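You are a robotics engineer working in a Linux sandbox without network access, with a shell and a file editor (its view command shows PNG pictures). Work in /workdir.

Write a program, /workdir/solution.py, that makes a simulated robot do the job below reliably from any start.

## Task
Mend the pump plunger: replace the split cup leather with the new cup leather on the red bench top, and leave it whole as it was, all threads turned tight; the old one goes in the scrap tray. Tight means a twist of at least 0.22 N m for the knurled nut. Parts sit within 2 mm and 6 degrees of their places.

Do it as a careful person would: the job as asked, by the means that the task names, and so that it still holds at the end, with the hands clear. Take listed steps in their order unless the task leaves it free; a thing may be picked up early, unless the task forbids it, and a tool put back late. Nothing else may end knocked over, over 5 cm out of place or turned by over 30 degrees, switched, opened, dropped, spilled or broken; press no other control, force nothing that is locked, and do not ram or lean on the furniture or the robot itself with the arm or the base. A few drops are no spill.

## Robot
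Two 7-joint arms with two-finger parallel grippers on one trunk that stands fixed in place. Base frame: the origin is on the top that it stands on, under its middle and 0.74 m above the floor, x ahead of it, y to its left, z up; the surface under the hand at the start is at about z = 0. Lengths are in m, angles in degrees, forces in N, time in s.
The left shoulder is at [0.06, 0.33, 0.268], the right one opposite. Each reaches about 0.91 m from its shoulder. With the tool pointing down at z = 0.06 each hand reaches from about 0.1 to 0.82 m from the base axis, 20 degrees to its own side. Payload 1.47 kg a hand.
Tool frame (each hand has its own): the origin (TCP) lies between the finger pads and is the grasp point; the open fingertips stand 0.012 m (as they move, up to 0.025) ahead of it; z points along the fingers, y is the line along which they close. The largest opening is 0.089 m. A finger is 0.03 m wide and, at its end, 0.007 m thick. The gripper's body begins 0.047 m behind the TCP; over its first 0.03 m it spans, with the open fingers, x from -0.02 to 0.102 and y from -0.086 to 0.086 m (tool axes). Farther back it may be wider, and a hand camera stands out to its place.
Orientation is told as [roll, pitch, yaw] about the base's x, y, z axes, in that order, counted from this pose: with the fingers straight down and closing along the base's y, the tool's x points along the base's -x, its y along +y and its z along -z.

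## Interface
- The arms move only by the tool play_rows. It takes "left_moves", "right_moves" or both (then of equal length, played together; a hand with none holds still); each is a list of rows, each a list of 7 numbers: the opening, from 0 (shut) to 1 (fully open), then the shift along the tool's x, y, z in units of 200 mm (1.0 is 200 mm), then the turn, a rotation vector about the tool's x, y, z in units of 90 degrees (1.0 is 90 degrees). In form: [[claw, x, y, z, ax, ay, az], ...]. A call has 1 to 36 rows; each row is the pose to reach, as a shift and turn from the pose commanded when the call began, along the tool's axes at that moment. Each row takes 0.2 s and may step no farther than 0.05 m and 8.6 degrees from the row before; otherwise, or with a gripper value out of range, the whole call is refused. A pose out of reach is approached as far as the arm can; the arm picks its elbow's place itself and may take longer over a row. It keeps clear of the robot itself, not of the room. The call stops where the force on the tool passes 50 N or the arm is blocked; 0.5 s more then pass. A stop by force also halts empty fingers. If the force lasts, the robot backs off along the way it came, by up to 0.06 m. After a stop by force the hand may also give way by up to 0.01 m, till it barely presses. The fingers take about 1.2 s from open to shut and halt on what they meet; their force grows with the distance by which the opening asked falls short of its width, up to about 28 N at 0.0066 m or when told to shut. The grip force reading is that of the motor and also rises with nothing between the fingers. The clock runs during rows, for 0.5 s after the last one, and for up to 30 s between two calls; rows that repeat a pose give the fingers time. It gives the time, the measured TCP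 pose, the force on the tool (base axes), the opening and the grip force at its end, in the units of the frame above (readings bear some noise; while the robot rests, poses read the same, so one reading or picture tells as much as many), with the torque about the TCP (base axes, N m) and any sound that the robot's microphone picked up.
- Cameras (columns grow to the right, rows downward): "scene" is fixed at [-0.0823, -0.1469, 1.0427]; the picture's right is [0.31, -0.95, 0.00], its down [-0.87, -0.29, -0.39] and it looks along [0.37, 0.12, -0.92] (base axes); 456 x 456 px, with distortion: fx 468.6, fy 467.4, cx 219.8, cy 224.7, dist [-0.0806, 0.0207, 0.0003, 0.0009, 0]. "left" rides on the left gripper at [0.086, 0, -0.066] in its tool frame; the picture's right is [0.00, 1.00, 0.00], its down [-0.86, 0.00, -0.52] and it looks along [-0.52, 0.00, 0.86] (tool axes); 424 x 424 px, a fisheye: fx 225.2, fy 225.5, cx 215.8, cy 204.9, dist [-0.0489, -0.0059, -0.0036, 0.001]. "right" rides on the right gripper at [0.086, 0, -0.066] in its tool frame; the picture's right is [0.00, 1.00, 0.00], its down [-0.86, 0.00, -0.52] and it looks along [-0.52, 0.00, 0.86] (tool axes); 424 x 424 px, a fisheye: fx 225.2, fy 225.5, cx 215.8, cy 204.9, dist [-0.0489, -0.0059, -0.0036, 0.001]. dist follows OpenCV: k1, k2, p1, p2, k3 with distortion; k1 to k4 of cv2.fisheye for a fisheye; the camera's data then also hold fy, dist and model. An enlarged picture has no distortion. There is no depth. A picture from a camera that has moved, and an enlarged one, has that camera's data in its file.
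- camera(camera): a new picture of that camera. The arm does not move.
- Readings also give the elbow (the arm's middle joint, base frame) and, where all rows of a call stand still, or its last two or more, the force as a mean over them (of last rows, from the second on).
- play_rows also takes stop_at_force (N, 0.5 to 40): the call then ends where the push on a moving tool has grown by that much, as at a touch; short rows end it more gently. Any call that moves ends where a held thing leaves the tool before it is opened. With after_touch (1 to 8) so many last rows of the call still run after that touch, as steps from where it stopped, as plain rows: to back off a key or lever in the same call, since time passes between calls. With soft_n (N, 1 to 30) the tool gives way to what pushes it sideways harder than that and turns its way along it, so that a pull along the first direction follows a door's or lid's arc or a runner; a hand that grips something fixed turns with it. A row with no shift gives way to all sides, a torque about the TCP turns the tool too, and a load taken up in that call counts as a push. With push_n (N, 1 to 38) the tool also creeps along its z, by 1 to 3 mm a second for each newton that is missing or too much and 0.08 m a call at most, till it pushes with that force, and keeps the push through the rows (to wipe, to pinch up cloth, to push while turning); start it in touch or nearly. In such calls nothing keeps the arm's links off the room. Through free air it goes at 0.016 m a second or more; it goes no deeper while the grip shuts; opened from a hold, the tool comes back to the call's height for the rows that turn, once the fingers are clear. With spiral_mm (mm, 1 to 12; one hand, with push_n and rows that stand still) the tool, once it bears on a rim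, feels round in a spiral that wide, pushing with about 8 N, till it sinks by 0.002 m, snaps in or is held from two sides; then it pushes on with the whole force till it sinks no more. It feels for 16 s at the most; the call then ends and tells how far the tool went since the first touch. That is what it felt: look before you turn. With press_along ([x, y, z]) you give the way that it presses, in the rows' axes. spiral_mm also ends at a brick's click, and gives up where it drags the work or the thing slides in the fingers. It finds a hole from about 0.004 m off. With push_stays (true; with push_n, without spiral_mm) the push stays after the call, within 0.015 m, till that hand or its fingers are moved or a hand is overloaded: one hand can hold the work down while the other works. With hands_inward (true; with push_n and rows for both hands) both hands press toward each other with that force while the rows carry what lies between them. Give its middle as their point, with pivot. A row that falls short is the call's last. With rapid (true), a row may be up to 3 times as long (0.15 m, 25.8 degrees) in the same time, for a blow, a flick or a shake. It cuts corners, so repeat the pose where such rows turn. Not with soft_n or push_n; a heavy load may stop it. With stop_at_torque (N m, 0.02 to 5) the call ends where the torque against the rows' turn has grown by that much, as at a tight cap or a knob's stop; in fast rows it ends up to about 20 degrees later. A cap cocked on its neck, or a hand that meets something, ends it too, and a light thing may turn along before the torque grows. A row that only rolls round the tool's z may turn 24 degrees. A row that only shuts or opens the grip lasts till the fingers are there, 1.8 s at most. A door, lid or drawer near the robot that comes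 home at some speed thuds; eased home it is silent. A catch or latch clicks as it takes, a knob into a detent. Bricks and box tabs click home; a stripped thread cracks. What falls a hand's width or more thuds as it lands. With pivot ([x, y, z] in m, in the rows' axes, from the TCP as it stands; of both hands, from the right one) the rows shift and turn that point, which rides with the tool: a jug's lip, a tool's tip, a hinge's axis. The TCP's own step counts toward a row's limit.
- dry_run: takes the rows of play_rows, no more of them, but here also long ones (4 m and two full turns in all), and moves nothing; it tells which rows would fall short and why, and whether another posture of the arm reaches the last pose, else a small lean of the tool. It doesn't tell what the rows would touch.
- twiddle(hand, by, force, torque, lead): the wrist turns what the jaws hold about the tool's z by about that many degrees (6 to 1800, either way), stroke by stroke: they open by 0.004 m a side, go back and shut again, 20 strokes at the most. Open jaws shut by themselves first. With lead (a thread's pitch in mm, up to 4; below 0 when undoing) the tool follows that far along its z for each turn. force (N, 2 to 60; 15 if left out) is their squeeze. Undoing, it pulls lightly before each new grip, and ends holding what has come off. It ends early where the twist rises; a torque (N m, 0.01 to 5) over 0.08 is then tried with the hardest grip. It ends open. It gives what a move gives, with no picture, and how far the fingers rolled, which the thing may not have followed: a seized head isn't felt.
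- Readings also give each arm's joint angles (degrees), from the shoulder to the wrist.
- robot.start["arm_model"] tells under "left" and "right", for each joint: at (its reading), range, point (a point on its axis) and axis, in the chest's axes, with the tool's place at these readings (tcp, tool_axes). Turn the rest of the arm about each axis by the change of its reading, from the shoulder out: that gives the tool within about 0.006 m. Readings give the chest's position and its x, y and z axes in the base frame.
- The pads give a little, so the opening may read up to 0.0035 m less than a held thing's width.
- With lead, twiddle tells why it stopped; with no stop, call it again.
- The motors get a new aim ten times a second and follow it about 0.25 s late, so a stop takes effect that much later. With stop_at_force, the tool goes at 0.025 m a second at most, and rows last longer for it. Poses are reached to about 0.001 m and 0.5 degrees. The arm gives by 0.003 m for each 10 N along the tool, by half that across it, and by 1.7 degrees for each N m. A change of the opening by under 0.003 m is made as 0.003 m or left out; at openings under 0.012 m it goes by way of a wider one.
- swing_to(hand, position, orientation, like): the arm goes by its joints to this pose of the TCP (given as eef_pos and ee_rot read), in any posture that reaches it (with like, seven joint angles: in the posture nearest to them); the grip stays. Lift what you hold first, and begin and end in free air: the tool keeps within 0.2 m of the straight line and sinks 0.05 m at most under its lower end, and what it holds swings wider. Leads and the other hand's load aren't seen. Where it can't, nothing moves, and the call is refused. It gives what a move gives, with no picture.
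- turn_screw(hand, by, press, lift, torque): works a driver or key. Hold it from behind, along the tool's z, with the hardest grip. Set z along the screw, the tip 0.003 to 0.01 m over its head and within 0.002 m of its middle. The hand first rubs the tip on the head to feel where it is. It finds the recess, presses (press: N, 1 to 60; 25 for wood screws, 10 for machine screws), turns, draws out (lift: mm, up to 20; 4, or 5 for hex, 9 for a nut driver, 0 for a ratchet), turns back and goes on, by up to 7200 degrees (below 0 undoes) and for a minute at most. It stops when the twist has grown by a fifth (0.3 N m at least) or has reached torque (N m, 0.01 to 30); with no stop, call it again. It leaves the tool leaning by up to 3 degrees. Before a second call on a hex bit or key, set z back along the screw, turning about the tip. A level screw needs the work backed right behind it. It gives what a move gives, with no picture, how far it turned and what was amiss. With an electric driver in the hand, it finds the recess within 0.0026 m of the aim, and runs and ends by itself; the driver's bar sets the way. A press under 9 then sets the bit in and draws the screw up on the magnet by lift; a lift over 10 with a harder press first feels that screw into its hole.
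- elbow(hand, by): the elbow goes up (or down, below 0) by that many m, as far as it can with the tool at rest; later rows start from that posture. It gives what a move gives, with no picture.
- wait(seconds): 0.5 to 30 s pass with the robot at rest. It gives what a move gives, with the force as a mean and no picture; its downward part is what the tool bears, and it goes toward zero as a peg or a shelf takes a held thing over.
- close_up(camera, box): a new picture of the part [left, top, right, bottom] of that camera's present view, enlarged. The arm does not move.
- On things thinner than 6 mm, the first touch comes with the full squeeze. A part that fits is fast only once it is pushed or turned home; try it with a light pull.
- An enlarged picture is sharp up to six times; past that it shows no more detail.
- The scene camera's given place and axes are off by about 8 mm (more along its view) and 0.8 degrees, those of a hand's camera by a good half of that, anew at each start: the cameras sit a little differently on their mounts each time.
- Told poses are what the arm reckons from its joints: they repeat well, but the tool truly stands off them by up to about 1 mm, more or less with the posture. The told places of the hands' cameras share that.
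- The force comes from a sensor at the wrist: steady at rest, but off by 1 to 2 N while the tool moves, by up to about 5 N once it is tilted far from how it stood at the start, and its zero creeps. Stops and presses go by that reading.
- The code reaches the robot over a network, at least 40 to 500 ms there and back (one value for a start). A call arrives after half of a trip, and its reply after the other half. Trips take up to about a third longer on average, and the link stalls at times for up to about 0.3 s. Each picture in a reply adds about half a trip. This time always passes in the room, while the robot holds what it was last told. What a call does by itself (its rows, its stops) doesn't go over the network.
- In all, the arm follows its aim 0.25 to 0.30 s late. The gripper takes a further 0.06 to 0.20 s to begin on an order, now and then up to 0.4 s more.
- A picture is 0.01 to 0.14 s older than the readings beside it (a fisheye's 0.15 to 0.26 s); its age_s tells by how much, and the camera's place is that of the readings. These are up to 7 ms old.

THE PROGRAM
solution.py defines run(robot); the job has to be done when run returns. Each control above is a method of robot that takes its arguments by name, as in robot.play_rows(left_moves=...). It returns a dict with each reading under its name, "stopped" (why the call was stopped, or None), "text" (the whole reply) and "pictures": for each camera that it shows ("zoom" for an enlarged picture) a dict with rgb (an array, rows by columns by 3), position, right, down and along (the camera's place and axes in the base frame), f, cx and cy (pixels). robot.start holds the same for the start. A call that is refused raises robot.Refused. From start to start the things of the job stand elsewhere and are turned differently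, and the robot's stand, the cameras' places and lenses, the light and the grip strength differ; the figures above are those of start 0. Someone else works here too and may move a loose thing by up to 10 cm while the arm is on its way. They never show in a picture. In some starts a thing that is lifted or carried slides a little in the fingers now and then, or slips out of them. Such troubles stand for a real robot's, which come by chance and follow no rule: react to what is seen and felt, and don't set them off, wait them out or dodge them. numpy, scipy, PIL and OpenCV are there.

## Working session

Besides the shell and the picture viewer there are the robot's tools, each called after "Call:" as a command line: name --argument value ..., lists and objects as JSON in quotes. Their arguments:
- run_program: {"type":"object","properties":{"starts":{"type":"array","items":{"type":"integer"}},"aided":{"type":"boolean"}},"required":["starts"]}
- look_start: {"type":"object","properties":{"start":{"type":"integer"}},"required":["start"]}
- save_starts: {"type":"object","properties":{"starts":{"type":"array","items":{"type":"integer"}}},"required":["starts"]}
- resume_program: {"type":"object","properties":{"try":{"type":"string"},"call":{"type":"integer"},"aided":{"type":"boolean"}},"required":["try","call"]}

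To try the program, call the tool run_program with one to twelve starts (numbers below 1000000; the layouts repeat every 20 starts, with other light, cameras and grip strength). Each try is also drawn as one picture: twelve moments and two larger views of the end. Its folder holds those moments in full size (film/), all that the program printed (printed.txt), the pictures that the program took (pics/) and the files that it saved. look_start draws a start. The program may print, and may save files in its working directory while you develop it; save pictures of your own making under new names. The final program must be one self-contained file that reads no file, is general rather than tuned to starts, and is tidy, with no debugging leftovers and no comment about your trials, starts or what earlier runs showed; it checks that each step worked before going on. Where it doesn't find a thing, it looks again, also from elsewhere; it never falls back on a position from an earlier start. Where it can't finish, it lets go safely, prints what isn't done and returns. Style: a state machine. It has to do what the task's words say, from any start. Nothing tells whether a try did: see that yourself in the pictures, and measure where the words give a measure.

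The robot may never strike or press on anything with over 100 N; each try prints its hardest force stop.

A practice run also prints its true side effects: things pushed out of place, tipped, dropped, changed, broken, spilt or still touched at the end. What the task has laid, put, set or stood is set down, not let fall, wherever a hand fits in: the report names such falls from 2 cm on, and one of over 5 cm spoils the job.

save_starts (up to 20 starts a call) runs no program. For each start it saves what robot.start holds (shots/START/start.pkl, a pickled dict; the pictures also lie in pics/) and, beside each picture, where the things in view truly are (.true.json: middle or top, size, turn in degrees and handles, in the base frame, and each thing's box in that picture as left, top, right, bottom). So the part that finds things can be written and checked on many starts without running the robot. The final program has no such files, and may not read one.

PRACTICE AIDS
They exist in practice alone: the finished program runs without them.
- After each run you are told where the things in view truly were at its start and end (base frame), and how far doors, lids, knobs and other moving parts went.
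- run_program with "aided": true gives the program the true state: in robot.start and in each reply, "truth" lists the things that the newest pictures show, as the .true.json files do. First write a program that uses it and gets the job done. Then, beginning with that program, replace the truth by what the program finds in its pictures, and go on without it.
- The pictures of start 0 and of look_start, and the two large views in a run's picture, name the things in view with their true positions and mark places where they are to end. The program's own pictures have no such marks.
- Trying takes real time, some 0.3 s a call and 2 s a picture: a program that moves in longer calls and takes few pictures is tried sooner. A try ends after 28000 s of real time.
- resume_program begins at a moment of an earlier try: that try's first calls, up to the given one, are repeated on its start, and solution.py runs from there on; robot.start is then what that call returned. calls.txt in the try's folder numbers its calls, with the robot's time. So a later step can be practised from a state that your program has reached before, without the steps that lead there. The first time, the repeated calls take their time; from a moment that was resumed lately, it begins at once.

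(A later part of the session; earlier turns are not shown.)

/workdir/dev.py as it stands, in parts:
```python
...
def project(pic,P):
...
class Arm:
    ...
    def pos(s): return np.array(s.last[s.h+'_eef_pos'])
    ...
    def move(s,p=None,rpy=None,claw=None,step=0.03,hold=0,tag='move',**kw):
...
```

Call:
resume_program --try "013_start3" --call 84 --aided true

```text
start 3: the program ran to its end; ended at 358 s after 38 calls; force stops 0; side effects: none; picture: runs/014_start3/film.png
truly, at the start (base frame, m): cup leather middle [0.193, 0.142, 0.008], turned -172.0 degrees; brass spacer middle [0.17, 0.0, 0.085], turned -90.0 degrees; cup leather middle [0.17, 0.0, 0.094], turned -90.0 degrees; iron follower middle [0.17, 0.0, 0.109], turned -90.0 degrees; fibre washer middle [0.17, 0.0, 0.119], turned -90.0 degrees; knurled nut middle [0.17, 0.0, 0.129], turned -90.0 degrees; split cup leather middle [0.17, 0.0, 0.064], turned -90.0 degrees; plunger scrap top [0.18, -0.2, 0.004], turned -90.0 degrees; plunger leaflet middle [0.49, 0.012, 0.133], turned -105.0 degrees; scrap tray middle [0.18, -0.2, 0.014], turned -90.0 degrees
truly, at the end (base frame, m): cup leather middle [0.193, 0.142, 0.008], turned -172.0 degrees; brass spacer middle [0.17, 0.0, 0.085], turned -94.0 degrees; cup leather middle [0.17, 0.0, 0.094], turned -96.0 degrees; iron follower middle [0.17, 0.0, 0.109], turned -98.0 degrees; fibre washer middle [0.17, 0.0, 0.119], turned -102.0 degrees; knurled nut middle [0.17, 0.0, 0.129], turned -26.0 degrees; split cup leather middle [0.17, 0.0, 0.064], turned -92.0 degrees; plunger scrap top [0.18, -0.2, 0.004], turned -90.0 degrees; scrap tray middle [0.18, -0.2, 0.014], turned -90.0 degrees; plunger leaflet middle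 [0.49, 0.012, 0.133], turned -105.0 degrees
150.9 Mz 0.17 gap 0.0367 F [0.3, -0.6, 0.3] -7.0 [] None
148.9 Mz 0.17 gap 0.0364 F [-0.7, -2.6, 1.8] -9.0 [] None
146.8 Mz 0.15 gap 0.0364 F [-0.5, -1.8, 2.2] -11.0 [] None
145.0 Mz 0.28 gap 0.0364 F [1.0, 1.5, 0.0] -12.0 [] None
142.9 Mz 0.34 gap 0.0364 F [0.5, -0.6, 0.2] -14.0 [] None
141.2 Mz 0.42 gap 0.0367 F [0.3, -0.5, 0.0] -16.0 [] None
139.3 Mz 0.47 gap 0.0367 F [0.1, -0.3, 0.0] -17.0 [] None
137.5 Mz 0.6 gap 0.0367 F [0.0, -1.1, 0.7] -19.0 [] None
135.2 Mz 0.43 gap 0.0373 F [0.3, -0.4, 0.1] -20.0 [] None
133.4 Mz 0.57 gap 0.0373 F [-0.4, -0.1, -0.1] -20.0 [] None
131.5 Mz 0.62 gap 0.0376 F [0.7, 0.1, -0.2] -21.0 [] None
129.1 Mz 0.53 gap 0.038 F [-0.6, 0.9, 0.0] -22.0 [] None
127.1 Mz 0.39 gap 0.0383 F [-0.1, 2.2, 0.0] -22.0 [] None
125.2 Mz 0.35 gap 0.0383 F [0.7, -1.6, 0.4] -22.0 [] None
123.3 Mz 0.45 gap 0.0389 F [-0.6, 0.8, 0.1] -23.0 [] None
121.4 Mz 0.51 gap 0.0389 F [0.4, -0.5, 0.6] -23.0 [] None
119.3 Mz 0.47 gap 0.0392 F [-0.5, 0.6, -0.1] -23.0 [] None
117.0 Mz 0.42 gap 0.0392 F [0.1, 0.1, -0.1] -24.0 [] None
115.0 Mz 0.34 gap 0.0396 F [0.3, -0.6, 0.2] -24.0 [] None
112.9 Mz 0.3 gap 0.0396 F [0.1, 0.2, -0.1] -24.0 [] None
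110.8 Mz 0.31 gap 0.0396 F [0.4, -0.2, 0.3] -24.0 [] None
108.8 Mz 0.24 gap 0.0396 F [0.1, -1.3, 0.7] -24.0 [] None
106.8 Mz 0.15 gap 0.0396 F [0.0, 0.6, -0.1] -24.0 [] None
104.8 Mz 0.2 gap 0.0392 F [-0.1, -0.9, 0.4] -24.0 [] None
102.6 Mz 0.12 gap 0.0392 F [0.6, 2.2, -0.1] -24.0 [] None
100.7 Mz 0.0 gap 0.0389 F [0.2, -0.4, -0.1] -24.0 [] None
98.7 Mz 0.11 gap 0.0389 F [0.0, 0.0, 0.1] -24.0 [] None
96.5 Mz -0.02 gap 0.0383 F [-0.2, 0.5, -0.1] -24.0 [] None
94.5 Mz 0.01 gap 0.038 F [-0.1, -0.7, 0.5] -24.0 [] None
92.2 Mz -0.13 gap 0.0373 F [-0.2, -0.5, 0.3] -24.0 [] None
90.5 Mz -0.19 gap 0.0367 F [-0.2, -0.4, 0.2] -24.0 [] None
88.9 Mz 0.35 gap 0.0364 F [0.0, 0.0, 0.3] -24.0 [] None
87.3 Mz 0.66 gap 0.0367 F [0.3, 0.3, 0.0] -24.0 [] None
85.5 Mz 0.49 gap 0.0373 F [0.8, 2.0, 0.0] -25.0 [] None
83.0 Mz 0.31 gap 0.0376 F [0.7, -1.7, -0.1] -25.0 [] None
81.1 Mz 0.38 gap 0.038 F [0.4, -2.6, -0.1] -26.0 [] None
80.6 Mz 0.01 gap 0.056 F [0.0, -0.3, -0.1] -26.0 [] None
80.6 Mz 0.0 gap 0.056 F [0.0, -0.2, -0.2] -26.0 [] None
```

```bash
cd /workdir; cat runs/014_start3/printed.txt; head -30 runs/004_start3/printed.txt | cut -c1-220; head -30 runs/005_start3/printed.txt | cut -c1-220
```

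```text
150.9 Mz 0.17 gap 0.0367 F [0.3, -0.6, 0.3] -7.0 [] None
148.9 Mz 0.17 gap 0.0364 F [-0.7, -2.6, 1.8] -9.0 [] None
146.8 Mz 0.15 gap 0.0364 F [-0.5, -1.8, 2.2] -11.0 [] None
145.0 Mz 0.28 gap 0.0364 F [1.0, 1.5, 0.0] -12.0 [] None
142.9 Mz 0.34 gap 0.0364 F [0.5, -0.6, 0.2] -14.0 [] None
141.2 Mz 0.42 gap 0.0367 F [0.3, -0.5, 0.0] -16.0 [] None
139.3 Mz 0.47 gap 0.0367 F [0.1, -0.3, 0.0] -17.0 [] None
137.5 Mz 0.6 gap 0.0367 F [0.0, -1.1, 0.7] -19.0 [] None
135.2 Mz 0.43 gap 0.0373 F [0.3, -0.4, 0.1] -20.0 [] None
133.4 Mz 0.57 gap 0.0373 F [-0.4, -0.1, -0.1] -20.0 [] None
131.5 Mz 0.62 gap 0.0376 F [0.7, 0.1, -0.2] -21.0 [] None
129.1 Mz 0.53 gap 0.038 F [-0.6, 0.9, 0.0] -22.0 [] None
127.1 Mz 0.39 gap 0.0383 F [-0.1, 2.2, 0.0] -22.0 [] None
125.2 Mz 0.35 gap 0.0383 F [0.7, -1.6, 0.4] -22.0 [] None
123.3 Mz 0.45 gap 0.0389 F [-0.6, 0.8, 0.1] -23.0 [] None
121.4 Mz 0.51 gap 0.0389 F [0.4, -0.5, 0.6] -23.0 [] None
119.3 Mz 0.47 gap 0.0392 F [-0.5, 0.6, -0.1] -23.0 [] None
117.0 Mz 0.42 gap 0.0392 F [0.1, 0.1, -0.1] -24.0 [] None
115.0 Mz 0.34 gap 0.0396 F [0.3, -0.6, 0.2] -24.0 [] None
112.9 Mz 0.3 gap 0.0396 F [0.1, 0.2, -0.1] -24.0 [] None
110.8 Mz 0.31 gap 0.0396 F [0.4, -0.2, 0.3] -24.0 [] None
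108.8 Mz 0.24 gap 0.0396 F [0.1, -1.3, 0.7] -24.0 [] None
106.8 Mz 0.15 gap 0.0396 F [0.0, 0.6, -0.1] -24.0 [] None
104.8 Mz 0.2 gap 0.0392 F [-0.1, -0.9, 0.4] -24.0 [] None
102.6 Mz 0.12 gap 0.0392 F [0.6, 2.2, -0.1] -24.0 [] None
100.7 Mz 0.0 gap 0.0389 F [0.2, -0.4, -0.1] -24.0 [] None
98.7 Mz 0.11 gap 0.0389 F [0.0, 0.0, 0.1] -24.0 [] None
96.5 Mz -0.02 gap 0.0383 F [-0.2, 0.5, -0.1] -24.0 [] None
94.5 Mz 0.01 gap 0.038 F [-0.1, -0.7, 0.5] -24.0 [] None
92.2 Mz -0.13 gap 0.0373 F [-0.2, -0.5, 0.3] -24.0 [] None
90.5 Mz -0.19 gap 0.0367 F [-0.2, -0.4, 0.2] -24.0 [] None
88.9 Mz 0.35 gap 0.0364 F [0.0, 0.0, 0.3] -24.0 [] None
87.3 Mz 0.66 gap 0.0367 F [0.3, 0.3, 0.0] -24.0 [] None
85.5 Mz 0.49 gap 0.0373 F [0.8, 2.0, 0.0] -25.0 [] None
83.0 Mz 0.31 gap 0.0376 F [0.7, -1.7, -0.1] -25.0 [] None
81.1 Mz 0.38 gap 0.038 F [0.4, -2.6, -0.1] -26.0 [] None
80.6 Mz 0.01 gap 0.056 F [0.0, -0.3, -0.1] -26.0 [] None
80.6 Mz 0.0 gap 0.056 F [0.0, -0.2, -0.2] -26.0 [] None
[88.0] start: p[0.1702, 0.0004, 0.1504] r[-1.7, 0.3, -0.2] F[0.2, 0.1, 0.0] M[-0.02, 0.03, 0.0] gap 0.0589 gf 0.0 stop=None
     > 2.54 times; it has an f, cx and cy of its own
[89.0] move: p[0.1699, 0.0003, 0.1513] r[-0.2, 0.3, -0.3] F[0.2, 0.1, 0.0] M[-0.02, 0.02, 0.0] gap 0.0589 gf 0.1 stop=None
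[89.9] move: p[0.1697, 0.0, 0.1512] r[0.3, -0.2, 0.3] F[0.2, 0.1, -0.1] M[-0.02, 0.03, 0.0] gap 0.0589 gf 0.1 stop=None
[111.7] twiddle{'hand': 'right', 'by': -180, 'force': 15, 'lead': -2}: p[0.1699, -0.0002, 0.1519] r[0.5, -0.3, 0.2] F[0.0, 0.1, 0.1] M[-0.02, 0.0, 0.0] gap 0.0596 gf 0.0 stop=None
     > fingers rolled: -180.0
     > strokes: 3
       T cup leather [0.193, 0.142, 0.008] -172.0 0
       T brass spacer [0.17, 0.0, 0.085] -90.0 0
       T cup leather [0.17, 0.0, 0.094] -90.0 0
       T iron follower [0.17, 0.0, 0.11] -90.0 0
       T fibre washer [0.17, 0.0, 0.119] -90.0 0
       T knurled nut [0.17, 0.0, 0.134] 89.0 0
       T split cup leather [0.17, 0.0, 0.064] -90.0 0
[133.8] twiddle{'hand': 'right', 'by': -180, 'force': 15, 'lead': -2}: p[0.1699, -0.0003, 0.153] r[0.6, -0.4, 0.4] F[0.1, -0.1, 0.0] M[0.02, 0.02, 0.0] gap 0.0589 gf 0.0 stop=None
     > fingers rolled: -180.0
     > strokes: 3
       T cup leather [0.193, 0.142, 0.008] -172.0 0
       T brass spacer [0.17, 0.0, 0.085] -90.0 0
       T cup leather [0.17, 0.0, 0.094] -90.0 0
       T iron follower [0.17, 0.0, 0.11] -90.0 0
       T fibre washer [0.17, 0.0, 0.119] -90.0 0
       T knurled nut [0.17, 0.0, 0.135] -91.0 0
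       T split cup leather [0.17, 0.0, 0.064] -90.0 0
[155.6] twiddle{'hand': 'right', 'by': -180, 'force': 15, 'lead': -2}: p[0.17, -0.0001, 0.1543] r[0.6, -0.5, 0.4] F[-0.1, 0.0, 0.0] M[-0.01, -0.01, 0.0] gap 0.0589 gf 0.0 stop=None
     > fingers rolled: -180.0
     > strokes: 3
       T cup leather [0.193, 0.142, 0.008] -172.0 0
       T brass spacer [0.17, 0.0, 0.085] -90.0 0
       T cup leather [0.17, 0.0, 0.094] -90.0 0
[245.6] start: p[0.1702, 0.0004, 0.1657] r[0.3, 1.2, -89.6] F[1.2, -2.5, 1.0] M[-0.07, 0.02, 0.01] gap 0.0396 gf 27.8 stop=None
     > 1.83 times; it has an f, cx and cy of its own
[246.9] grip: p[0.1701, 0.0014, 0.1658] r[0.3, 1.2, -89.6] F[0.0, -0.3, 0.0] M[0.04, 0.0, 0.0] gap 0.0596 gf 0.0 stop=None
[250.1] move: p[0.1696, 0.0001, 0.1567] r[0.0, 0.2, -0.1] F[0.1, -0.2, -0.3] M[0.03, 0.01, 0.01] gap 0.0596 gf 0.1 stop=None
[250.9] move: p[0.1706, 0.0002, 0.1568] r[0.0, -0.3, 0.3] F[0.1, -0.3, -0.3] M[0.04, 0.02, 0.01] gap 0.0596 gf 0.0 stop=None
[252.4] move: p[0.1696, -0.0009, 0.1566] r[0.0, 0.2, -0.2] F[0.0, -0.2, -0.2] M[0.03, 0.01, 0.01] gap 0.0556 gf 0.0 stop=None
[253.3] move: p[0.1695, -0.0001, 0.1568] r[0.0, 0.2, -0.2] F[0.1, -0.3, -0.2] M[0.05, 0.01, 0.01] gap 0.0556 gf 0.0 stop=None
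       T cup leather [0.193, 0.142, 0.008] -172.0 0
       T brass spacer [0.17, 0.0, 0.085] -90.0 0
       T cup leather [0.17, 0.0, 0.094] -90.0 0
       T iron follower [0.17, 0.0, 0.11] -90.0 0
       T fibre washer [0.17, 0.0, 0.119] -90.0 0
       T knurled nut [0.17, 0.0, 0.137] 91.0 0
       T split cup leather [0.17, 0.0, 0.064] -90.0 0
[255.8] grip: p[0.1695, -0.0001, 0.157] r[0.0, 0.2, -0.2] F[0.0, -0.4, 0.1] M[0.05, 0.02, 0.01] gap 0.0396 gf 27.1 stop=None
[257.1] move: p[0.1694, -0.0001, 0.1569] r[-0.1, 0.1, 0.0] F[-0.3, 1.1, -0.1] M[0.0, 0.0, 0.03] gap 0.0396 gf 26.5 stop=stopped in row 1 (right hand): the force on the tool changed by as much as was asked; the commanded 
     > stopped in row 1 (right hand): the force on the tool changed by as much as was asked; the commanded pose now lies on the row's line, as far along as the tool got
[258.4] move: p[0.1799, -0.0001, 0.1575] r[0.8, 0.6, 0.6] F[0.4, -1.0, 1.0] M[0.19, 0.13, -0.02] gap 0.0364 gf 26.7 stop=stopped in row 3 (right hand): the force on the tool passed its limit at 50 N (the readings are fro
     > stops so far: 1, the hardest at 50 N
     > stopped in row 3 (right hand): the force on the tool passed its limit at 50 N (the readings are from after the stop); the commanded pose is now the measured one
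[259.7] move: p[0.2096, -0.017, 0.1334] r[0.9, 1.4, 0.6] F[-0.4, -1.1, -1.1] M[0.16, -0.03, -0.01] gap 0.0016 gf 1.8 stop=stopped in row 4 (right hand): the held thing left the tool; the commanded pose is now the measure
     > stops so far: 1, the hardest at 50 N
     > stopped in row 4 (right hand): the held thing left the tool; the commanded pose is now the measured one
[266.9] move: p[0.2978, -0.077, 0.0246] r[0.3, 0.0, 0.1] F[0.1, -0.3, 0.2] M[0.07, 0.01, 0.0] gap 0.0 gf 21.1 stop=stopped in row 6 (right hand): the force on the tool changed by as much as was asked; the commanded pose 
     > stops so far: 1, the hardest at 50 N
     > stopped in row 6 (right hand): the force on the tool changed by as much as was asked; the commanded pose now lies on the row's line, as far along as the tool got
[268.6] grip: p[0.2978, -0.0765, 0.0238] r[0.4, 0.0, 0.2] F[0.0, -0.3, -0.2] M[0.04, 0.0, 0.0] gap 0.056 gf 0.0 stop=None
     > stops so far: 1, the hardest at 50 N
[269.7] move: p[0.2997, -0.0798, 0.0603] r[0.0, -0.1, -0.3] F[0.4, -0.6, -0.4] M[0.07, 0.07, 0.0] gap 0.056 gf 0.1 stop=None
     > stops so far: 1, the hardest at 50 N
```

```bash
cd /workdir; cat > solution.py <<'E'
import sys; sys.path.insert(0,'/workdir')
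from dev import *
def run(robot):
    out={}
    for h,s in (('left',1),('right',-1)):
        A=Arm(robot,h); A.show=lambda t:None
        A.move([*A.pos()[:2],max(0.38,A.pos()[2])])
    first='left' if robot.start['left_eef_pos'][1]+robot.start['right_eef_pos'][1]<0 else 'right'
    for h in (first,'left' if first=='right' else 'right'):
        s=1 if h=='left' else -1
        p=np.array([0.25,0.17*s,0.38]); az=np.degrees(np.arctan2(p[1]-0.33*s,p[0]-0.06)); tw=(0-az)%360-180
        r=robot.swing_to(hand=h,position=p.tolist(),orientation=[0,0,0],like=[-s*az,-30,0,115,0,95,s*tw])
        out[h+'r']={k:v for k,v in r.items() if k!='pictures'}
    for h in ('left','right'):
        r=robot.camera(camera=h); out[h]=r['pictures'][h]; out[h+'t']=r['truth']
    pickle.dump(out,open('survey.pkl','wb'))
E
```

```text
(no output)
```

Call:
run_program --starts '[1000,1001,1002,1003,1004,1005,1006,1007,1008,1009]' --aided true

```text
start 1000: the program ran to its end; ended at 12 s after 6 calls; force stops 0; side effects: none; picture: runs/015_start1000/film.png
truly, at the start (base frame, m): cup leather middle [0.078, 0.111, 0.008], turned 87.0 degrees; brass spacer middle [0.22, -0.05, 0.085], turned -90.0 degrees; cup leather middle [0.22, -0.05, 0.094], turned -90.0 degrees; iron follower middle [0.22, -0.05, 0.109], turned -90.0 degrees; fibre washer middle [0.22, -0.05, 0.119], turned -90.0 degrees; knurled nut middle [0.22, -0.05, 0.129], turned -90.0 degrees; split cup leather middle [0.22, -0.05, 0.064], turned -90.0 degrees; plunger scrap top [0.23, -0.25, 0.004], turned -90.0 degrees; plunger leaflet middle [0.501, 0.054, 0.133], turned -97.0 degrees; scrap tray middle [0.23, -0.25, 0.014], turned -90.0 degrees
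truly, at the end (base frame, m): cup leather middle [0.078, 0.111, 0.008], turned 87.0 degrees; brass spacer middle [0.22, -0.05, 0.085], turned -90.0 degrees; cup leather middle [0.22, -0.05, 0.094], turned -90.0 degrees; iron follower middle [0.22, -0.05, 0.109], turned -90.0 degrees; fibre washer middle [0.22, -0.05, 0.119], turned -90.0 degrees; knurled nut middle [0.22, -0.05, 0.129], turned -90.0 degrees; split cup leather middle [0.22, -0.05, 0.064], turned -90.0 degrees; plunger scrap top [0.23, -0.25, 0.004], turned -90.0 degrees; scrap tray middle [0.23, -0.25, 0.014], turned -90.0 degrees; plunger leaflet middle [0.501, 0.054, 0.133], turned -97.0 degrees

start 1001: the program ran to its end; ended at 11 s after 6 calls; force stops 0; side effects: none; picture: runs/015_start1001/film.png
truly, at the start (base frame, m): cup leather middle [0.357, 0.334, 0.008], turned -137.0 degrees; brass spacer middle [0.332, 0.163, 0.085], turned -135.0 degrees; cup leather middle [0.332, 0.163, 0.094], turned -135.0 degrees; iron follower middle [0.332, 0.163, 0.109], turned -135.0 degrees; fibre washer middle [0.332, 0.163, 0.119], turned -135.0 degrees; knurled nut middle [0.332, 0.163, 0.129], turned -135.0 degrees; split cup leather middle [0.332, 0.163, 0.064], turned -135.0 degrees; plunger scrap top [0.198, 0.014, 0.004], turned -135.0 degrees; plunger leaflet middle [0.57, 0.08, 0.133], turned -120.0 degrees; scrap tray middle [0.198, 0.014, 0.014], turned -135.0 degrees
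truly, at the end (base frame, m): cup leather middle [0.357, 0.334, 0.008], turned -137.0 degrees; brass spacer middle [0.332, 0.163, 0.085], turned -135.0 degrees; cup leather middle [0.332, 0.163, 0.094], turned -135.0 degrees; iron follower middle [0.332, 0.163, 0.109], turned -135.0 degrees; fibre washer middle [0.332, 0.163, 0.119], turned -135.0 degrees; knurled nut middle [0.332, 0.163, 0.129], turned -135.0 degrees; split cup leather middle [0.332, 0.163, 0.064], turned -135.0 degrees; plunger scrap top [0.198, 0.014, 0.004], turned -135.0 degrees; scrap tray middle [0.198, 0.014, 0.014], turned -135.0 degrees; plunger leaflet middle [0.57, 0.08, 0.133], turned -120.0 degrees

start 1002: the program ran to its end; ended at 10 s after 6 calls; force stops 0; side effects: none; picture: runs/015_start1002/film.png
truly, at the start (base frame, m): cup leather middle [0.271, 0.262, 0.008], turned -90.0 degrees; brass spacer middle [0.403, 0.234, 0.085], turned -135.0 degrees; cup leather middle [0.403, 0.234, 0.094], turned -135.0 degrees; iron follower middle [0.403, 0.234, 0.109], turned -135.0 degrees; fibre washer middle [0.403, 0.234, 0.119], turned -135.0 degrees; knurled nut middle [0.403, 0.234, 0.129], turned -135.0 degrees; split cup leather middle [0.403, 0.234, 0.064], turned -135.0 degrees; plunger scrap top [0.269, 0.085, 0.004], turned -135.0 degrees; plunger leaflet middle [0.575, 0.071, 0.133], turned -133.0 degrees; scrap tray middle [0.269, 0.085, 0.014], turned -135.0 degrees
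truly, at the end (base frame, m): cup leather middle [0.271, 0.262, 0.008], turned -90.0 degrees; brass spacer middle [0.403, 0.234, 0.085], turned -135.0 degrees; cup leather middle [0.403, 0.234, 0.094], turned -135.0 degrees; iron follower middle [0.403, 0.234, 0.109], turned -135.0 degrees; fibre washer middle [0.403, 0.234, 0.119], turned -135.0 degrees; knurled nut middle [0.403, 0.234, 0.129], turned -135.0 degrees; split cup leather middle [0.403, 0.234, 0.064], turned -135.0 degrees; plunger scrap top [0.269, 0.085, 0.004], turned -135.0 degrees; scrap tray middle [0.269, 0.085, 0.014], turned -135.0 degrees; plunger leaflet middle [0.575, 0.071, 0.133], turned -133.0 degrees

start 1003: the program ran to its end; ended at 7 s after 6 calls; force stops 0; side effects: none; picture: runs/015_start1003/film.png
truly, at the start (base frame, m): cup leather middle [0.193, 0.142, 0.008], turned -172.0 degrees; cup leather middle [0.17, 0.0, 0.094], turned -90.0 degrees; iron follower middle [0.17, 0.0, 0.109], turned -90.0 degrees; fibre washer middle [0.17, 0.0, 0.119], turned -90.0 degrees; knurled nut middle [0.17, 0.0, 0.129], turned -90.0 degrees; split cup leather middle [0.17, 0.0, 0.064], turned -90.0 degrees; plunger scrap top [0.18, -0.2, 0.004], turned -90.0 degrees; plunger leaflet middle [0.49, 0.012, 0.133], turned -105.0 degrees; scrap tray middle [0.18, -0.2, 0.014], turned -90.0 degrees
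truly, at the end (base frame, m): cup leather middle [0.193, 0.142, 0.008], turned -172.0 degrees; cup leather middle [0.17, 0.0, 0.094], turned -90.0 degrees; iron follower middle [0.17, 0.0, 0.109], turned -90.0 degrees; fibre washer middle [0.17, 0.0, 0.119], turned -90.0 degrees; knurled nut middle [0.17, 0.0, 0.129], turned -90.0 degrees; split cup leather middle [0.17, 0.0, 0.064], turned -90.0 degrees; plunger scrap top [0.18, -0.2, 0.004], turned -90.0 degrees; scrap tray middle [0.18, -0.2, 0.014], turned -90.0 degrees; plunger leaflet middle [0.49, 0.012, 0.133], turned -105.0 degrees

start 1004: the program ran to its end; ended at 7 s after 6 calls; force stops 0; side effects: none; picture: runs/015_start1004/film.png
truly, at the start (base frame, m): cup leather middle [0.298, 0.232, 0.008], turned -129.0 degrees; brass spacer middle [0.262, 0.092, 0.085], turned -135.0 degrees; cup leather middle [0.262, 0.092, 0.094], turned -135.0 degrees; iron follower middle [0.262, 0.092, 0.109], turned -135.0 degrees; fibre washer middle [0.262, 0.092, 0.119], turned -135.0 degrees; knurled nut middle [0.262, 0.092, 0.129], turned -135.0 degrees; split cup leather middle [0.262, 0.092, 0.064], turned -135.0 degrees; plunger scrap top [0.127, -0.057, 0.004], turned -135.0 degrees; plunger leaflet middle [0.53, 0.05, 0.133], turned -139.0 degrees
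truly, at the end (base frame, m): cup leather middle [0.298, 0.232, 0.008], turned -129.0 degrees; brass spacer middle [0.262, 0.092, 0.085], turned -135.0 degrees; cup leather middle [0.262, 0.092, 0.094], turned -135.0 degrees; iron follower middle [0.262, 0.092, 0.109], turned -135.0 degrees; fibre washer middle [0.262, 0.092, 0.119], turned -135.0 degrees; knurled nut middle [0.262, 0.092, 0.129], turned -135.0 degrees; split cup leather middle [0.262, 0.092, 0.064], turned -135.0 degrees; plunger scrap top [0.127, -0.057, 0.004], turned -135.0 degrees; scrap tray middle [0.127, -0.057, 0.014], turned -135.0 degrees; plunger leaflet middle [0.53, 0.05, 0.133], turned -139.0 degrees

start 1005: the program ran to its end; ended at 5 s after 6 calls; force stops 0; side effects: none; picture: runs/015_start1005/film.png
truly, at the start (base frame, m): cup leather middle [0.377, 0.213, 0.008], turned -169.0 degrees; brass spacer middle [0.262, 0.092, 0.085], turned -135.0 degrees; cup leather middle [0.262, 0.092, 0.094], turned -135.0 degrees; iron follower middle [0.262, 0.092, 0.109], turned -135.0 degrees; fibre washer middle [0.262, 0.092, 0.119], turned -135.0 degrees; knurled nut middle [0.262, 0.092, 0.129], turned -135.0 degrees; split cup leather middle [0.262, 0.092, 0.064], turned -135.0 degrees; plunger scrap top [0.127, -0.057, 0.004], turned -135.0 degrees; plunger leaflet middle [0.566, -0.018, 0.133], turned -156.0 degrees
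truly, at the end (base frame, m): cup leather middle [0.377, 0.213, 0.008], turned -169.0 degrees; brass spacer middle [0.262, 0.092, 0.085], turned -135.0 degrees; cup leather middle [0.262, 0.092, 0.094], turned -135.0 degrees; iron follower middle [0.262, 0.092, 0.109], turned -135.0 degrees; fibre washer middle [0.262, 0.092, 0.119], turned -135.0 degrees; knurled nut middle [0.262, 0.092, 0.129], turned -135.0 degrees; split cup leather middle [0.262, 0.092, 0.064], turned -135.0 degrees; plunger scrap top [0.127, -0.057, 0.004], turned -135.0 degrees; scrap tray middle [0.127, -0.057, 0.014], turned -135.0 degrees

start 1006: the program ran to its end; ended at 11 s after 6 calls; force stops 0; side effects: none; picture: runs/015_start1006/film.png
truly, at the start (base frame, m): cup leather middle [0.221, 0.094, 0.008], turned -147.0 degrees; brass spacer middle [0.27, -0.1, 0.085], turned -90.0 degrees; cup leather middle [0.27, -0.1, 0.094], turned -90.0 degrees; iron follower middle [0.27, -0.1, 0.109], turned -90.0 degrees; fibre washer middle [0.27, -0.1, 0.119], turned -90.0 degrees; knurled nut middle [0.27, -0.1, 0.129], turned -90.0 degrees; split cup leather middle [0.27, -0.1, 0.064], turned -90.0 degrees; plunger scrap top [0.28, -0.3, 0.004], turned -90.0 degrees; plunger leaflet middle [0.522, 0.047, 0.133], turned -106.0 degrees; scrap tray middle [0.28, -0.3, 0.014], turned -90.0 degrees
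truly, at the end (base frame, m): cup leather middle [0.221, 0.094, 0.008], turned -147.0 degrees; brass spacer middle [0.27, -0.1, 0.085], turned -90.0 degrees; cup leather middle [0.27, -0.1, 0.094], turned -90.0 degrees; iron follower middle [0.27, -0.1, 0.109], turned -90.0 degrees; fibre washer middle [0.27, -0.1, 0.119], turned -90.0 degrees; knurled nut middle [0.27, -0.1, 0.129], turned -90.0 degrees; split cup leather middle [0.27, -0.1, 0.064], turned -90.0 degrees; plunger scrap top [0.28, -0.3, 0.004], turned -90.0 degrees; scrap tray middle [0.28, -0.3, 0.014], turned -90.0 degrees; plunger leaflet middle [0.522, 0.047, 0.133], turned -106.0 degrees

start 1007: the program ran to its end; ended at 6 s after 6 calls; force stops 0; side effects: none; picture: runs/015_start1007/film.png
truly, at the start (base frame, m): cup leather middle [0.112, 0.073, 0.008], turned -53.0 degrees; brass spacer middle [0.22, 0.0, 0.085], turned -90.0 degrees; cup leather middle [0.22, 0.0, 0.094], turned -90.0 degrees; iron follower middle [0.22, 0.0, 0.109], turned -90.0 degrees; fibre washer middle [0.22, 0.0, 0.119], turned -90.0 degrees; knurled nut middle [0.22, 0.0, 0.129], turned -90.0 degrees; split cup leather middle [0.22, 0.0, 0.064], turned -90.0 degrees; plunger scrap top [0.23, -0.2, 0.004], turned -90.0 degrees; plunger leaflet middle [0.512, 0.159, 0.133], turned -90.0 degrees; scrap tray middle [0.23, -0.2, 0.014], turned -90.0 degrees
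truly, at the end (base frame, m): cup leather middle [0.112, 0.073, 0.008], turned -53.0 degrees; brass spacer middle [0.22, 0.0, 0.085], turned -90.0 degrees; cup leather middle [0.22, 0.0, 0.094], turned -90.0 degrees; iron follower middle [0.22, 0.0, 0.109], turned -90.0 degrees; fibre washer middle [0.22, 0.0, 0.119], turned -90.0 degrees; knurled nut middle [0.22, 0.0, 0.129], turned -90.0 degrees; split cup leather middle [0.22, 0.0, 0.064], turned -90.0 degrees; plunger scrap top [0.23, -0.2, 0.004], turned -90.0 degrees; scrap tray middle [0.23, -0.2, 0.014], turned -90.0 degrees; plunger leaflet middle [0.512, 0.159, 0.133], turned -90.0 degrees

start 1008: the program ran to its end; ended at 5 s after 6 calls; force stops 0; side effects: none; picture: runs/015_start1008/film.png
truly, at the start (base frame, m): cup leather middle [0.291, 0.157, 0.008], turned -163.0 degrees; brass spacer middle [0.22, 0.05, 0.085], turned -90.0 degrees; cup leather middle [0.22, 0.05, 0.094], turned -90.0 degrees; iron follower middle [0.22, 0.05, 0.109], turned -90.0 degrees; fibre washer middle [0.22, 0.05, 0.119], turned -90.0 degrees; knurled nut middle [0.22, 0.05, 0.129], turned -90.0 degrees; split cup leather middle [0.22, 0.05, 0.064], turned -90.0 degrees; plunger scrap top [0.23, -0.15, 0.004], turned -90.0 degrees; plunger leaflet middle [0.535, 0.123, 0.133], turned -92.0 degrees; scrap tray middle [0.23, -0.15, 0.014], turned -90.0 degrees
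truly, at the end (base frame, m): cup leather middle [0.291, 0.157, 0.008], turned -163.0 degrees; brass spacer middle [0.22, 0.05, 0.085], turned -90.0 degrees; cup leather middle [0.22, 0.05, 0.094], turned -90.0 degrees; iron follower middle [0.22, 0.05, 0.109], turned -90.0 degrees; fibre washer middle [0.22, 0.05, 0.119], turned -90.0 degrees; knurled nut middle [0.22, 0.05, 0.129], turned -90.0 degrees; split cup leather middle [0.22, 0.05, 0.064], turned -90.0 degrees; plunger scrap top [0.23, -0.15, 0.004], turned -90.0 degrees; scrap tray middle [0.23, -0.15, 0.014], turned -90.0 degrees; plunger leaflet middle [0.535, 0.123, 0.133], turned -92.0 degrees

start 1009: the program ran to its end; ended at 7 s after 6 calls; force stops 0; side effects: none; picture: runs/015_start1009/film.png
truly, at the start (base frame, m): cup leather middle [0.149, 0.081, 0.008], turned -130.0 degrees; brass spacer middle [0.262, -0.092, 0.085], turned -45.0 degrees; cup leather middle [0.262, -0.092, 0.094], turned -45.0 degrees; iron follower middle [0.262, -0.092, 0.109], turned -45.0 degrees; fibre washer middle [0.262, -0.092, 0.119], turned -45.0 degrees; knurled nut middle [0.262, -0.092, 0.129], turned -45.0 degrees; split cup leather middle [0.262, -0.092, 0.064], turned -45.0 degrees; plunger scrap top [0.41, -0.226, 0.004], turned -45.0 degrees; scrap tray middle [0.41, -0.226, 0.014], turned -45.0 degrees; plunger leaflet middle [0.462, 0.025, 0.133], turned -55.0 degrees
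truly, at the end (base frame, m): cup leather middle [0.149, 0.081, 0.008], turned -130.0 degrees; brass spacer middle [0.262, -0.092, 0.085], turned -45.0 degrees; cup leather middle [0.262, -0.092, 0.094], turned -45.0 degrees; iron follower middle [0.262, -0.092, 0.109], turned -45.0 degrees; fibre washer middle [0.262, -0.092, 0.119], turned -45.0 degrees; knurled nut middle [0.262, -0.092, 0.129], turned -45.0 degrees; split cup leather middle [0.262, -0.092, 0.064], turned -45.0 degrees; plunger scrap top [0.41, -0.226, 0.004], turned -45.0 degrees; plunger leaflet middle [0.462, 0.025, 0.133], turned -55.0 degrees; scrap tray middle [0.41, -0.226, 0.014], turned -45.0 degrees
```

Call:
run_program --starts '[1010,1011,1012,1013,1014,1015,1016,1017,1018,1019]' --aided true

```text
start 1010: the program ran to its end; ended at 6 s after 6 calls; force stops 0; side effects: none; picture: runs/016_start1010/film.png
truly, at the start (base frame, m): cup leather middle [0.215, 0.216, 0.008], turned -170.0 degrees; brass spacer middle [0.22, 0.05, 0.085], turned -90.0 degrees; cup leather middle [0.22, 0.05, 0.094], turned -90.0 degrees; iron follower middle [0.22, 0.05, 0.109], turned -90.0 degrees; fibre washer middle [0.22, 0.05, 0.119], turned -90.0 degrees; knurled nut middle [0.22, 0.05, 0.129], turned -90.0 degrees; split cup leather middle [0.22, 0.05, 0.064], turned -90.0 degrees; plunger scrap top [0.23, -0.15, 0.004], turned -90.0 degrees; plunger leaflet middle [0.5, 0.087, 0.133], turned -77.0 degrees; scrap tray middle [0.23, -0.15, 0.014], turned -90.0 degrees
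truly, at the end (base frame, m): cup leather middle [0.215, 0.216, 0.008], turned -170.0 degrees; brass spacer middle [0.22, 0.05, 0.085], turned -90.0 degrees; cup leather middle [0.22, 0.05, 0.094], turned -90.0 degrees; iron follower middle [0.22, 0.05, 0.109], turned -90.0 degrees; fibre washer middle [0.22, 0.05, 0.119], turned -90.0 degrees; knurled nut middle [0.22, 0.05, 0.129], turned -90.0 degrees; split cup leather middle [0.22, 0.05, 0.064], turned -90.0 degrees; plunger scrap top [0.23, -0.15, 0.004], turned -90.0 degrees; scrap tray middle [0.23, -0.15, 0.014], turned -90.0 degrees; plunger leaflet middle [0.5, 0.087, 0.133], turned -77.0 degrees

start 1011: the program ran to its end; ended at 5 s after 6 calls; force stops 0; side effects: none; picture: runs/016_start1011/film.png
truly, at the start (base frame, m): cup leather middle [0.173, 0.289, 0.008], turned -62.0 degrees; brass spacer middle [0.22, 0.05, 0.085], turned -90.0 degrees; cup leather middle [0.22, 0.05, 0.094], turned -90.0 degrees; iron follower middle [0.22, 0.05, 0.109], turned -90.0 degrees; fibre washer middle [0.22, 0.05, 0.119], turned -90.0 degrees; knurled nut middle [0.22, 0.05, 0.129], turned -90.0 degrees; split cup leather middle [0.22, 0.05, 0.064], turned -90.0 degrees; plunger scrap top [0.23, -0.15, 0.004], turned -90.0 degrees; plunger leaflet middle [0.51, 0.078, 0.133], turned -104.0 degrees; scrap tray middle [0.23, -0.15, 0.014], turned -90.0 degrees
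truly, at the end (base frame, m): cup leather middle [0.173, 0.289, 0.008], turned -62.0 degrees; brass spacer middle [0.22, 0.05, 0.085], turned -90.0 degrees; cup leather middle [0.22, 0.05, 0.094], turned -90.0 degrees; iron follower middle [0.22, 0.05, 0.109], turned -90.0 degrees; fibre washer middle [0.22, 0.05, 0.119], turned -90.0 degrees; knurled nut middle [0.22, 0.05, 0.129], turned -90.0 degrees; split cup leather middle [0.22, 0.05, 0.064], turned -90.0 degrees; plunger scrap top [0.23, -0.15, 0.004], turned -90.0 degrees; scrap tray middle [0.23, -0.15, 0.014], turned -90.0 degrees; plunger leaflet middle [0.51, 0.078, 0.133], turned -104.0 degrees

start 1012: the program ran to its end; ended at 10 s after 6 calls; force stops 0; side effects: none; picture: runs/016_start1012/film.png
truly, at the start (base frame, m): cup leather middle [0.24, -0.012, 0.008], turned -149.0 degrees; brass spacer middle [0.32, -0.15, 0.085], turned -90.0 degrees; cup leather middle [0.32, -0.15, 0.094], turned -90.0 degrees; iron follower middle [0.32, -0.15, 0.109], turned -90.0 degrees; fibre washer middle [0.32, -0.15, 0.119], turned -90.0 degrees; knurled nut middle [0.32, -0.15, 0.129], turned -90.0 degrees; split cup leather middle [0.32, -0.15, 0.064], turned -90.0 degrees; plunger scrap top [0.33, -0.35, 0.004], turned -90.0 degrees; plunger leaflet middle [0.597, -0.185, 0.133], turned -73.0 degrees; scrap tray middle [0.33, -0.35, 0.014], turned -90.0 degrees
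truly, at the end (base frame, m): cup leather middle [0.24, -0.012, 0.008], turned -149.0 degrees; brass spacer middle [0.32, -0.15, 0.085], turned -90.0 degrees; cup leather middle [0.32, -0.15, 0.094], turned -90.0 degrees; iron follower middle [0.32, -0.15, 0.109], turned -90.0 degrees; fibre washer middle [0.32, -0.15, 0.119], turned -90.0 degrees; knurled nut middle [0.32, -0.15, 0.129], turned -90.0 degrees; split cup leather middle [0.32, -0.15, 0.064], turned -90.0 degrees; plunger scrap top [0.33, -0.35, 0.004], turned -90.0 degrees; scrap tray middle [0.33, -0.35, 0.014], turned -90.0 degrees

start 1013: the program ran to its end; ended at 6 s after 6 calls; force stops 0; side effects: none; picture: runs/016_start1013/film.png
truly, at the start (base frame, m): cup leather middle [0.208, 0.207, 0.008], turned -94.0 degrees; brass spacer middle [0.22, 0.05, 0.085], turned -90.0 degrees; cup leather middle [0.22, 0.05, 0.094], turned -90.0 degrees; iron follower middle [0.22, 0.05, 0.109], turned -90.0 degrees; fibre washer middle [0.22, 0.05, 0.119], turned -90.0 degrees; knurled nut middle [0.22, 0.05, 0.129], turned -90.0 degrees; split cup leather middle [0.22, 0.05, 0.064], turned -90.0 degrees; plunger scrap top [0.23, -0.15, 0.004], turned -90.0 degrees; plunger leaflet middle [0.541, 0.226, 0.133], turned -80.0 degrees; scrap tray middle [0.23, -0.15, 0.014], turned -90.0 degrees
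truly, at the end (base frame, m): cup leather middle [0.208, 0.207, 0.008], turned -94.0 degrees; cup leather middle [0.22, 0.05, 0.094], turned -90.0 degrees; iron follower middle [0.22, 0.05, 0.109], turned -90.0 degrees; fibre washer middle [0.22, 0.05, 0.119], turned -90.0 degrees; knurled nut middle [0.22, 0.05, 0.129], turned -90.0 degrees; split cup leather middle [0.22, 0.05, 0.064], turned -90.0 degrees; plunger scrap top [0.23, -0.15, 0.004], turned -90.0 degrees; scrap tray middle [0.23, -0.15, 0.014], turned -90.0 degrees; plunger leaflet middle [0.541, 0.226, 0.133], turned -80.0 degrees

start 1014: the program ran to its end; ended at 5 s after 6 calls; force stops 0; side effects: none; picture: runs/016_start1014/film.png
truly, at the start (base frame, m): cup leather middle [0.252, 0.153, 0.008], turned 45.0 degrees; brass spacer middle [0.27, -0.1, 0.085], turned -90.0 degrees; cup leather middle [0.27, -0.1, 0.094], turned -90.0 degrees; iron follower middle [0.27, -0.1, 0.109], turned -90.0 degrees; fibre washer middle [0.27, -0.1, 0.119], turned -90.0 degrees; knurled nut middle [0.27, -0.1, 0.129], turned -90.0 degrees; split cup leather middle [0.27, -0.1, 0.064], turned -90.0 degrees; plunger scrap top [0.28, -0.3, 0.004], turned -90.0 degrees; plunger leaflet middle [0.545, 0.023, 0.133], turned -73.0 degrees; scrap tray middle [0.28, -0.3, 0.014], turned -90.0 degrees
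truly, at the end (base frame, m): cup leather middle [0.252, 0.153, 0.008], turned 45.0 degrees; brass spacer middle [0.27, -0.1, 0.085], turned -90.0 degrees; cup leather middle [0.27, -0.1, 0.094], turned -90.0 degrees; iron follower middle [0.27, -0.1, 0.109], turned -90.0 degrees; fibre washer middle [0.27, -0.1, 0.119], turned -90.0 degrees; knurled nut middle [0.27, -0.1, 0.129], turned -90.0 degrees; split cup leather middle [0.27, -0.1, 0.064], turned -90.0 degrees; plunger scrap top [0.28, -0.3, 0.004], turned -90.0 degrees; scrap tray middle [0.28, -0.3, 0.014], turned -90.0 degrees; plunger leaflet middle [0.545, 0.023, 0.133], turned -73.0 degrees

start 1015: the program ran to its end; ended at 5 s after 6 calls; force stops 0; side effects: none; picture: runs/016_start1015/film.png
truly, at the start (base frame, m): cup leather middle [0.222, 0.086, 0.008], turned -128.0 degrees; brass spacer middle [0.27, -0.1, 0.085], turned -90.0 degrees; cup leather middle [0.27, -0.1, 0.094], turned -90.0 degrees; iron follower middle [0.27, -0.1, 0.109], turned -90.0 degrees; fibre washer middle [0.27, -0.1, 0.119], turned -90.0 degrees; knurled nut middle [0.27, -0.1, 0.129], turned -90.0 degrees; split cup leather middle [0.27, -0.1, 0.064], turned -90.0 degrees; plunger scrap top [0.28, -0.3, 0.004], turned -90.0 degrees; plunger leaflet middle [0.496, -0.123, 0.133], turned -99.0 degrees; scrap tray middle [0.28, -0.3, 0.014], turned -90.0 degrees
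truly, at the end (base frame, m): cup leather middle [0.222, 0.086, 0.008], turned -128.0 degrees; brass spacer middle [0.27, -0.1, 0.085], turned -90.0 degrees; cup leather middle [0.27, -0.1, 0.094], turned -90.0 degrees; iron follower middle [0.27, -0.1, 0.109], turned -90.0 degrees; fibre washer middle [0.27, -0.1, 0.119], turned -90.0 degrees; knurled nut middle [0.27, -0.1, 0.129], turned -90.0 degrees; split cup leather middle [0.27, -0.1, 0.064], turned -90.0 degrees; plunger scrap top [0.28, -0.3, 0.004], turned -90.0 degrees; plunger leaflet middle [0.496, -0.123, 0.133], turned -99.0 degrees; scrap tray middle [0.28, -0.3, 0.014], turned -90.0 degrees

start 1016: the program ran to its end; ended at 8 s after 6 calls; force stops 0; side effects: none; picture: runs/016_start1016/film.png
truly, at the start (base frame, m): cup leather middle [0.203, 0.236, 0.008], turned -39.0 degrees; brass spacer middle [0.262, 0.092, 0.085], turned -135.0 degrees; cup leather middle [0.262, 0.092, 0.094], turned -135.0 degrees; iron follower middle [0.262, 0.092, 0.109], turned -135.0 degrees; fibre washer middle [0.262, 0.092, 0.119], turned -135.0 degrees; knurled nut middle [0.262, 0.092, 0.129], turned -135.0 degrees; split cup leather middle [0.262, 0.092, 0.064], turned -135.0 degrees; plunger scrap top [0.127, -0.057, 0.004], turned -135.0 degrees; plunger leaflet middle [0.548, 0.005, 0.133], turned -150.0 degrees
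truly, at the end (base frame, m): cup leather middle [0.203, 0.236, 0.008], turned -39.0 degrees; brass spacer middle [0.262, 0.092, 0.085], turned -135.0 degrees; cup leather middle [0.262, 0.092, 0.094], turned -135.0 degrees; iron follower middle [0.262, 0.092, 0.109], turned -135.0 degrees; fibre washer middle [0.262, 0.092, 0.119], turned -135.0 degrees; knurled nut middle [0.262, 0.092, 0.129], turned -135.0 degrees; split cup leather middle [0.262, 0.092, 0.064], turned -135.0 degrees; plunger scrap top [0.127, -0.057, 0.004], turned -135.0 degrees; scrap tray middle [0.127, -0.057, 0.014], turned -135.0 degrees; plunger leaflet middle [0.548, 0.005, 0.133], turned -150.0 degrees

start 1017: the program ran to its end; ended at 6 s after 6 calls; force stops 0; side effects: none; picture: runs/016_start1017/film.png
truly, at the start (base frame, m): cup leather middle [0.312, -0.06, 0.008], turned -161.0 degrees; brass spacer middle [0.22, -0.05, 0.085], turned -90.0 degrees; cup leather middle [0.22, -0.05, 0.094], turned -90.0 degrees; iron follower middle [0.22, -0.05, 0.109], turned -90.0 degrees; fibre washer middle [0.22, -0.05, 0.119], turned -90.0 degrees; knurled nut middle [0.22, -0.05, 0.129], turned -90.0 degrees; split cup leather middle [0.22, -0.05, 0.064], turned -90.0 degrees; plunger scrap top [0.23, -0.25, 0.004], turned -90.0 degrees; plunger leaflet middle [0.516, 0.01, 0.133], turned -84.0 degrees; scrap tray middle [0.23, -0.25, 0.014], turned -90.0 degrees
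truly, at the end (base frame, m): cup leather middle [0.312, -0.06, 0.008], turned -161.0 degrees; brass spacer middle [0.22, -0.05, 0.085], turned -90.0 degrees; cup leather middle [0.22, -0.05, 0.094], turned -90.0 degrees; iron follower middle [0.22, -0.05, 0.109], turned -90.0 degrees; fibre washer middle [0.22, -0.05, 0.119], turned -90.0 degrees; knurled nut middle [0.22, -0.05, 0.129], turned -90.0 degrees; split cup leather middle [0.22, -0.05, 0.064], turned -90.0 degrees; plunger scrap top [0.23, -0.25, 0.004], turned -90.0 degrees; scrap tray middle [0.23, -0.25, 0.014], turned -90.0 degrees; plunger leaflet middle [0.516, 0.01, 0.133], turned -84.0 degrees

start 1018: the program ran to its end; ended at 12 s after 6 calls; force stops 0; side effects: none; picture: runs/016_start1018/film.png
truly, at the start (base frame, m): cup leather middle [0.225, 0.262, 0.008], turned 61.0 degrees; brass spacer middle [0.22, 0.1, 0.085], turned -90.0 degrees; cup leather middle [0.22, 0.1, 0.094], turned -90.0 degrees; iron follower middle [0.22, 0.1, 0.109], turned -90.0 degrees; fibre washer middle [0.22, 0.1, 0.119], turned -90.0 degrees; knurled nut middle [0.22, 0.1, 0.129], turned -90.0 degrees; split cup leather middle [0.22, 0.1, 0.064], turned -90.0 degrees; plunger scrap top [0.23, -0.1, 0.004], turned -90.0 degrees; plunger leaflet middle [0.528, 0.278, 0.133], turned -101.0 degrees; scrap tray middle [0.23, -0.1, 0.014], turned -90.0 degrees
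truly, at the end (base frame, m): cup leather middle [0.225, 0.262, 0.008], turned 61.0 degrees; brass spacer middle [0.22, 0.1, 0.085], turned -90.0 degrees; cup leather middle [0.22, 0.1, 0.094], turned -90.0 degrees; iron follower middle [0.22, 0.1, 0.109], turned -90.0 degrees; fibre washer middle [0.22, 0.1, 0.119], turned -90.0 degrees; knurled nut middle [0.22, 0.1, 0.129], turned -90.0 degrees; split cup leather middle [0.22, 0.1, 0.064], turned -90.0 degrees; plunger scrap top [0.23, -0.1, 0.004], turned -90.0 degrees; scrap tray middle [0.23, -0.1, 0.014], turned -90.0 degrees; plunger leaflet middle [0.528, 0.278, 0.133], turned -101.0 degrees

start 1019: the program ran to its end; ended at 10 s after 6 calls; force stops 0; side effects: none; picture: runs/016_start1019/film.png
truly, at the start (base frame, m): cup leather middle [0.471, 0.197, 0.008], turned 109.0 degrees; brass spacer middle [0.332, 0.163, 0.085], turned -135.0 degrees; cup leather middle [0.332, 0.163, 0.094], turned -135.0 degrees; iron follower middle [0.332, 0.163, 0.109], turned -135.0 degrees; fibre washer middle [0.332, 0.163, 0.119], turned -135.0 degrees; knurled nut middle [0.332, 0.163, 0.129], turned -135.0 degrees; split cup leather middle [0.332, 0.163, 0.064], turned -135.0 degrees; plunger scrap top [0.198, 0.014, 0.004], turned -135.0 degrees; scrap tray middle [0.198, 0.014, 0.014], turned -135.0 degrees; plunger leaflet middle [0.58, 0.065, 0.133], turned -139.0 degrees
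truly, at the end (base frame, m): cup leather middle [0.471, 0.197, 0.008], turned 109.0 degrees; brass spacer middle [0.332, 0.163, 0.085], turned -135.0 degrees; cup leather middle [0.332, 0.163, 0.094], turned -135.0 degrees; iron follower middle [0.332, 0.163, 0.109], turned -135.0 degrees; fibre washer middle [0.332, 0.163, 0.119], turned -135.0 degrees; knurled nut middle [0.332, 0.163, 0.129], turned -135.0 degrees; split cup leather middle [0.332, 0.163, 0.064], turned -135.0 degrees; plunger scrap top [0.198, 0.014, 0.004], turned -135.0 degrees; scrap tray middle [0.198, 0.014, 0.014], turned -135.0 degrees
```

```bash
cd /workdir; cat > surv0.py <<'E'
import pickle, glob, numpy as np, cv2
from dev import project
def ortho(pic,z=0,x=(-0.12,0.72),y=(-0.55,0.55),res=0.0028):
    X,Y=np.meshgrid(np.arange(x[1],x[0],-res),np.arange(y[1],y[0],-res),indexing='ij')
    P=np.stack([X,Y,np.full_like(X,z)],-1); u=project(pic,P).astype(np.float32)
    return cv2.remap(pic['rgb'],u[...,0],u[...,1],cv2.INTER_LINEAR)
ims=[]
for s in range(20):
    d=pickle.load(open(glob.glob(f'runs/01[56]_start{1000+s}/survey.pkl')[0],'rb'))
    if s<4: print(d['leftr']['left_joint angles'],d['rightr']['right_joint angles'])
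    c=('left','right')[s%2]
    im=ortho(d[c])[:,:,::-1].copy(); cv2.putText(im,f'{s} {c}',(5,15),0,0.5,(0,255,255)); ims.append(im)
cv2.imwrite('tmp/a.png',np.vstack([np.hstack(ims[i:i+5]) for i in (0,5,10,15)]))
E
python surv0.py
```

```text
[46.9, -43.2, -3.8, 127.7, -2.8, 95.4, -136.2] [46.6, -43.0, -3.7, 127.7, -2.6, 95.5, -136.4]
[47.0, -43.2, -4.0, 127.6, -2.7, 95.5, -136.3] [47.2, -43.5, -4.0, 127.9, -2.9, 95.2, -135.9]
[47.3, -43.3, -4.1, 127.8, -2.9, 95.3, -136.0] [46.6, -43.3, -3.6, 127.8, -2.7, 95.3, -136.4]
[47.0, -43.2, -3.8, 127.7, -2.7, 95.3, -136.1] [46.8, -43.3, -3.6, 127.7, -2.8, 95.4, -136.1]
```

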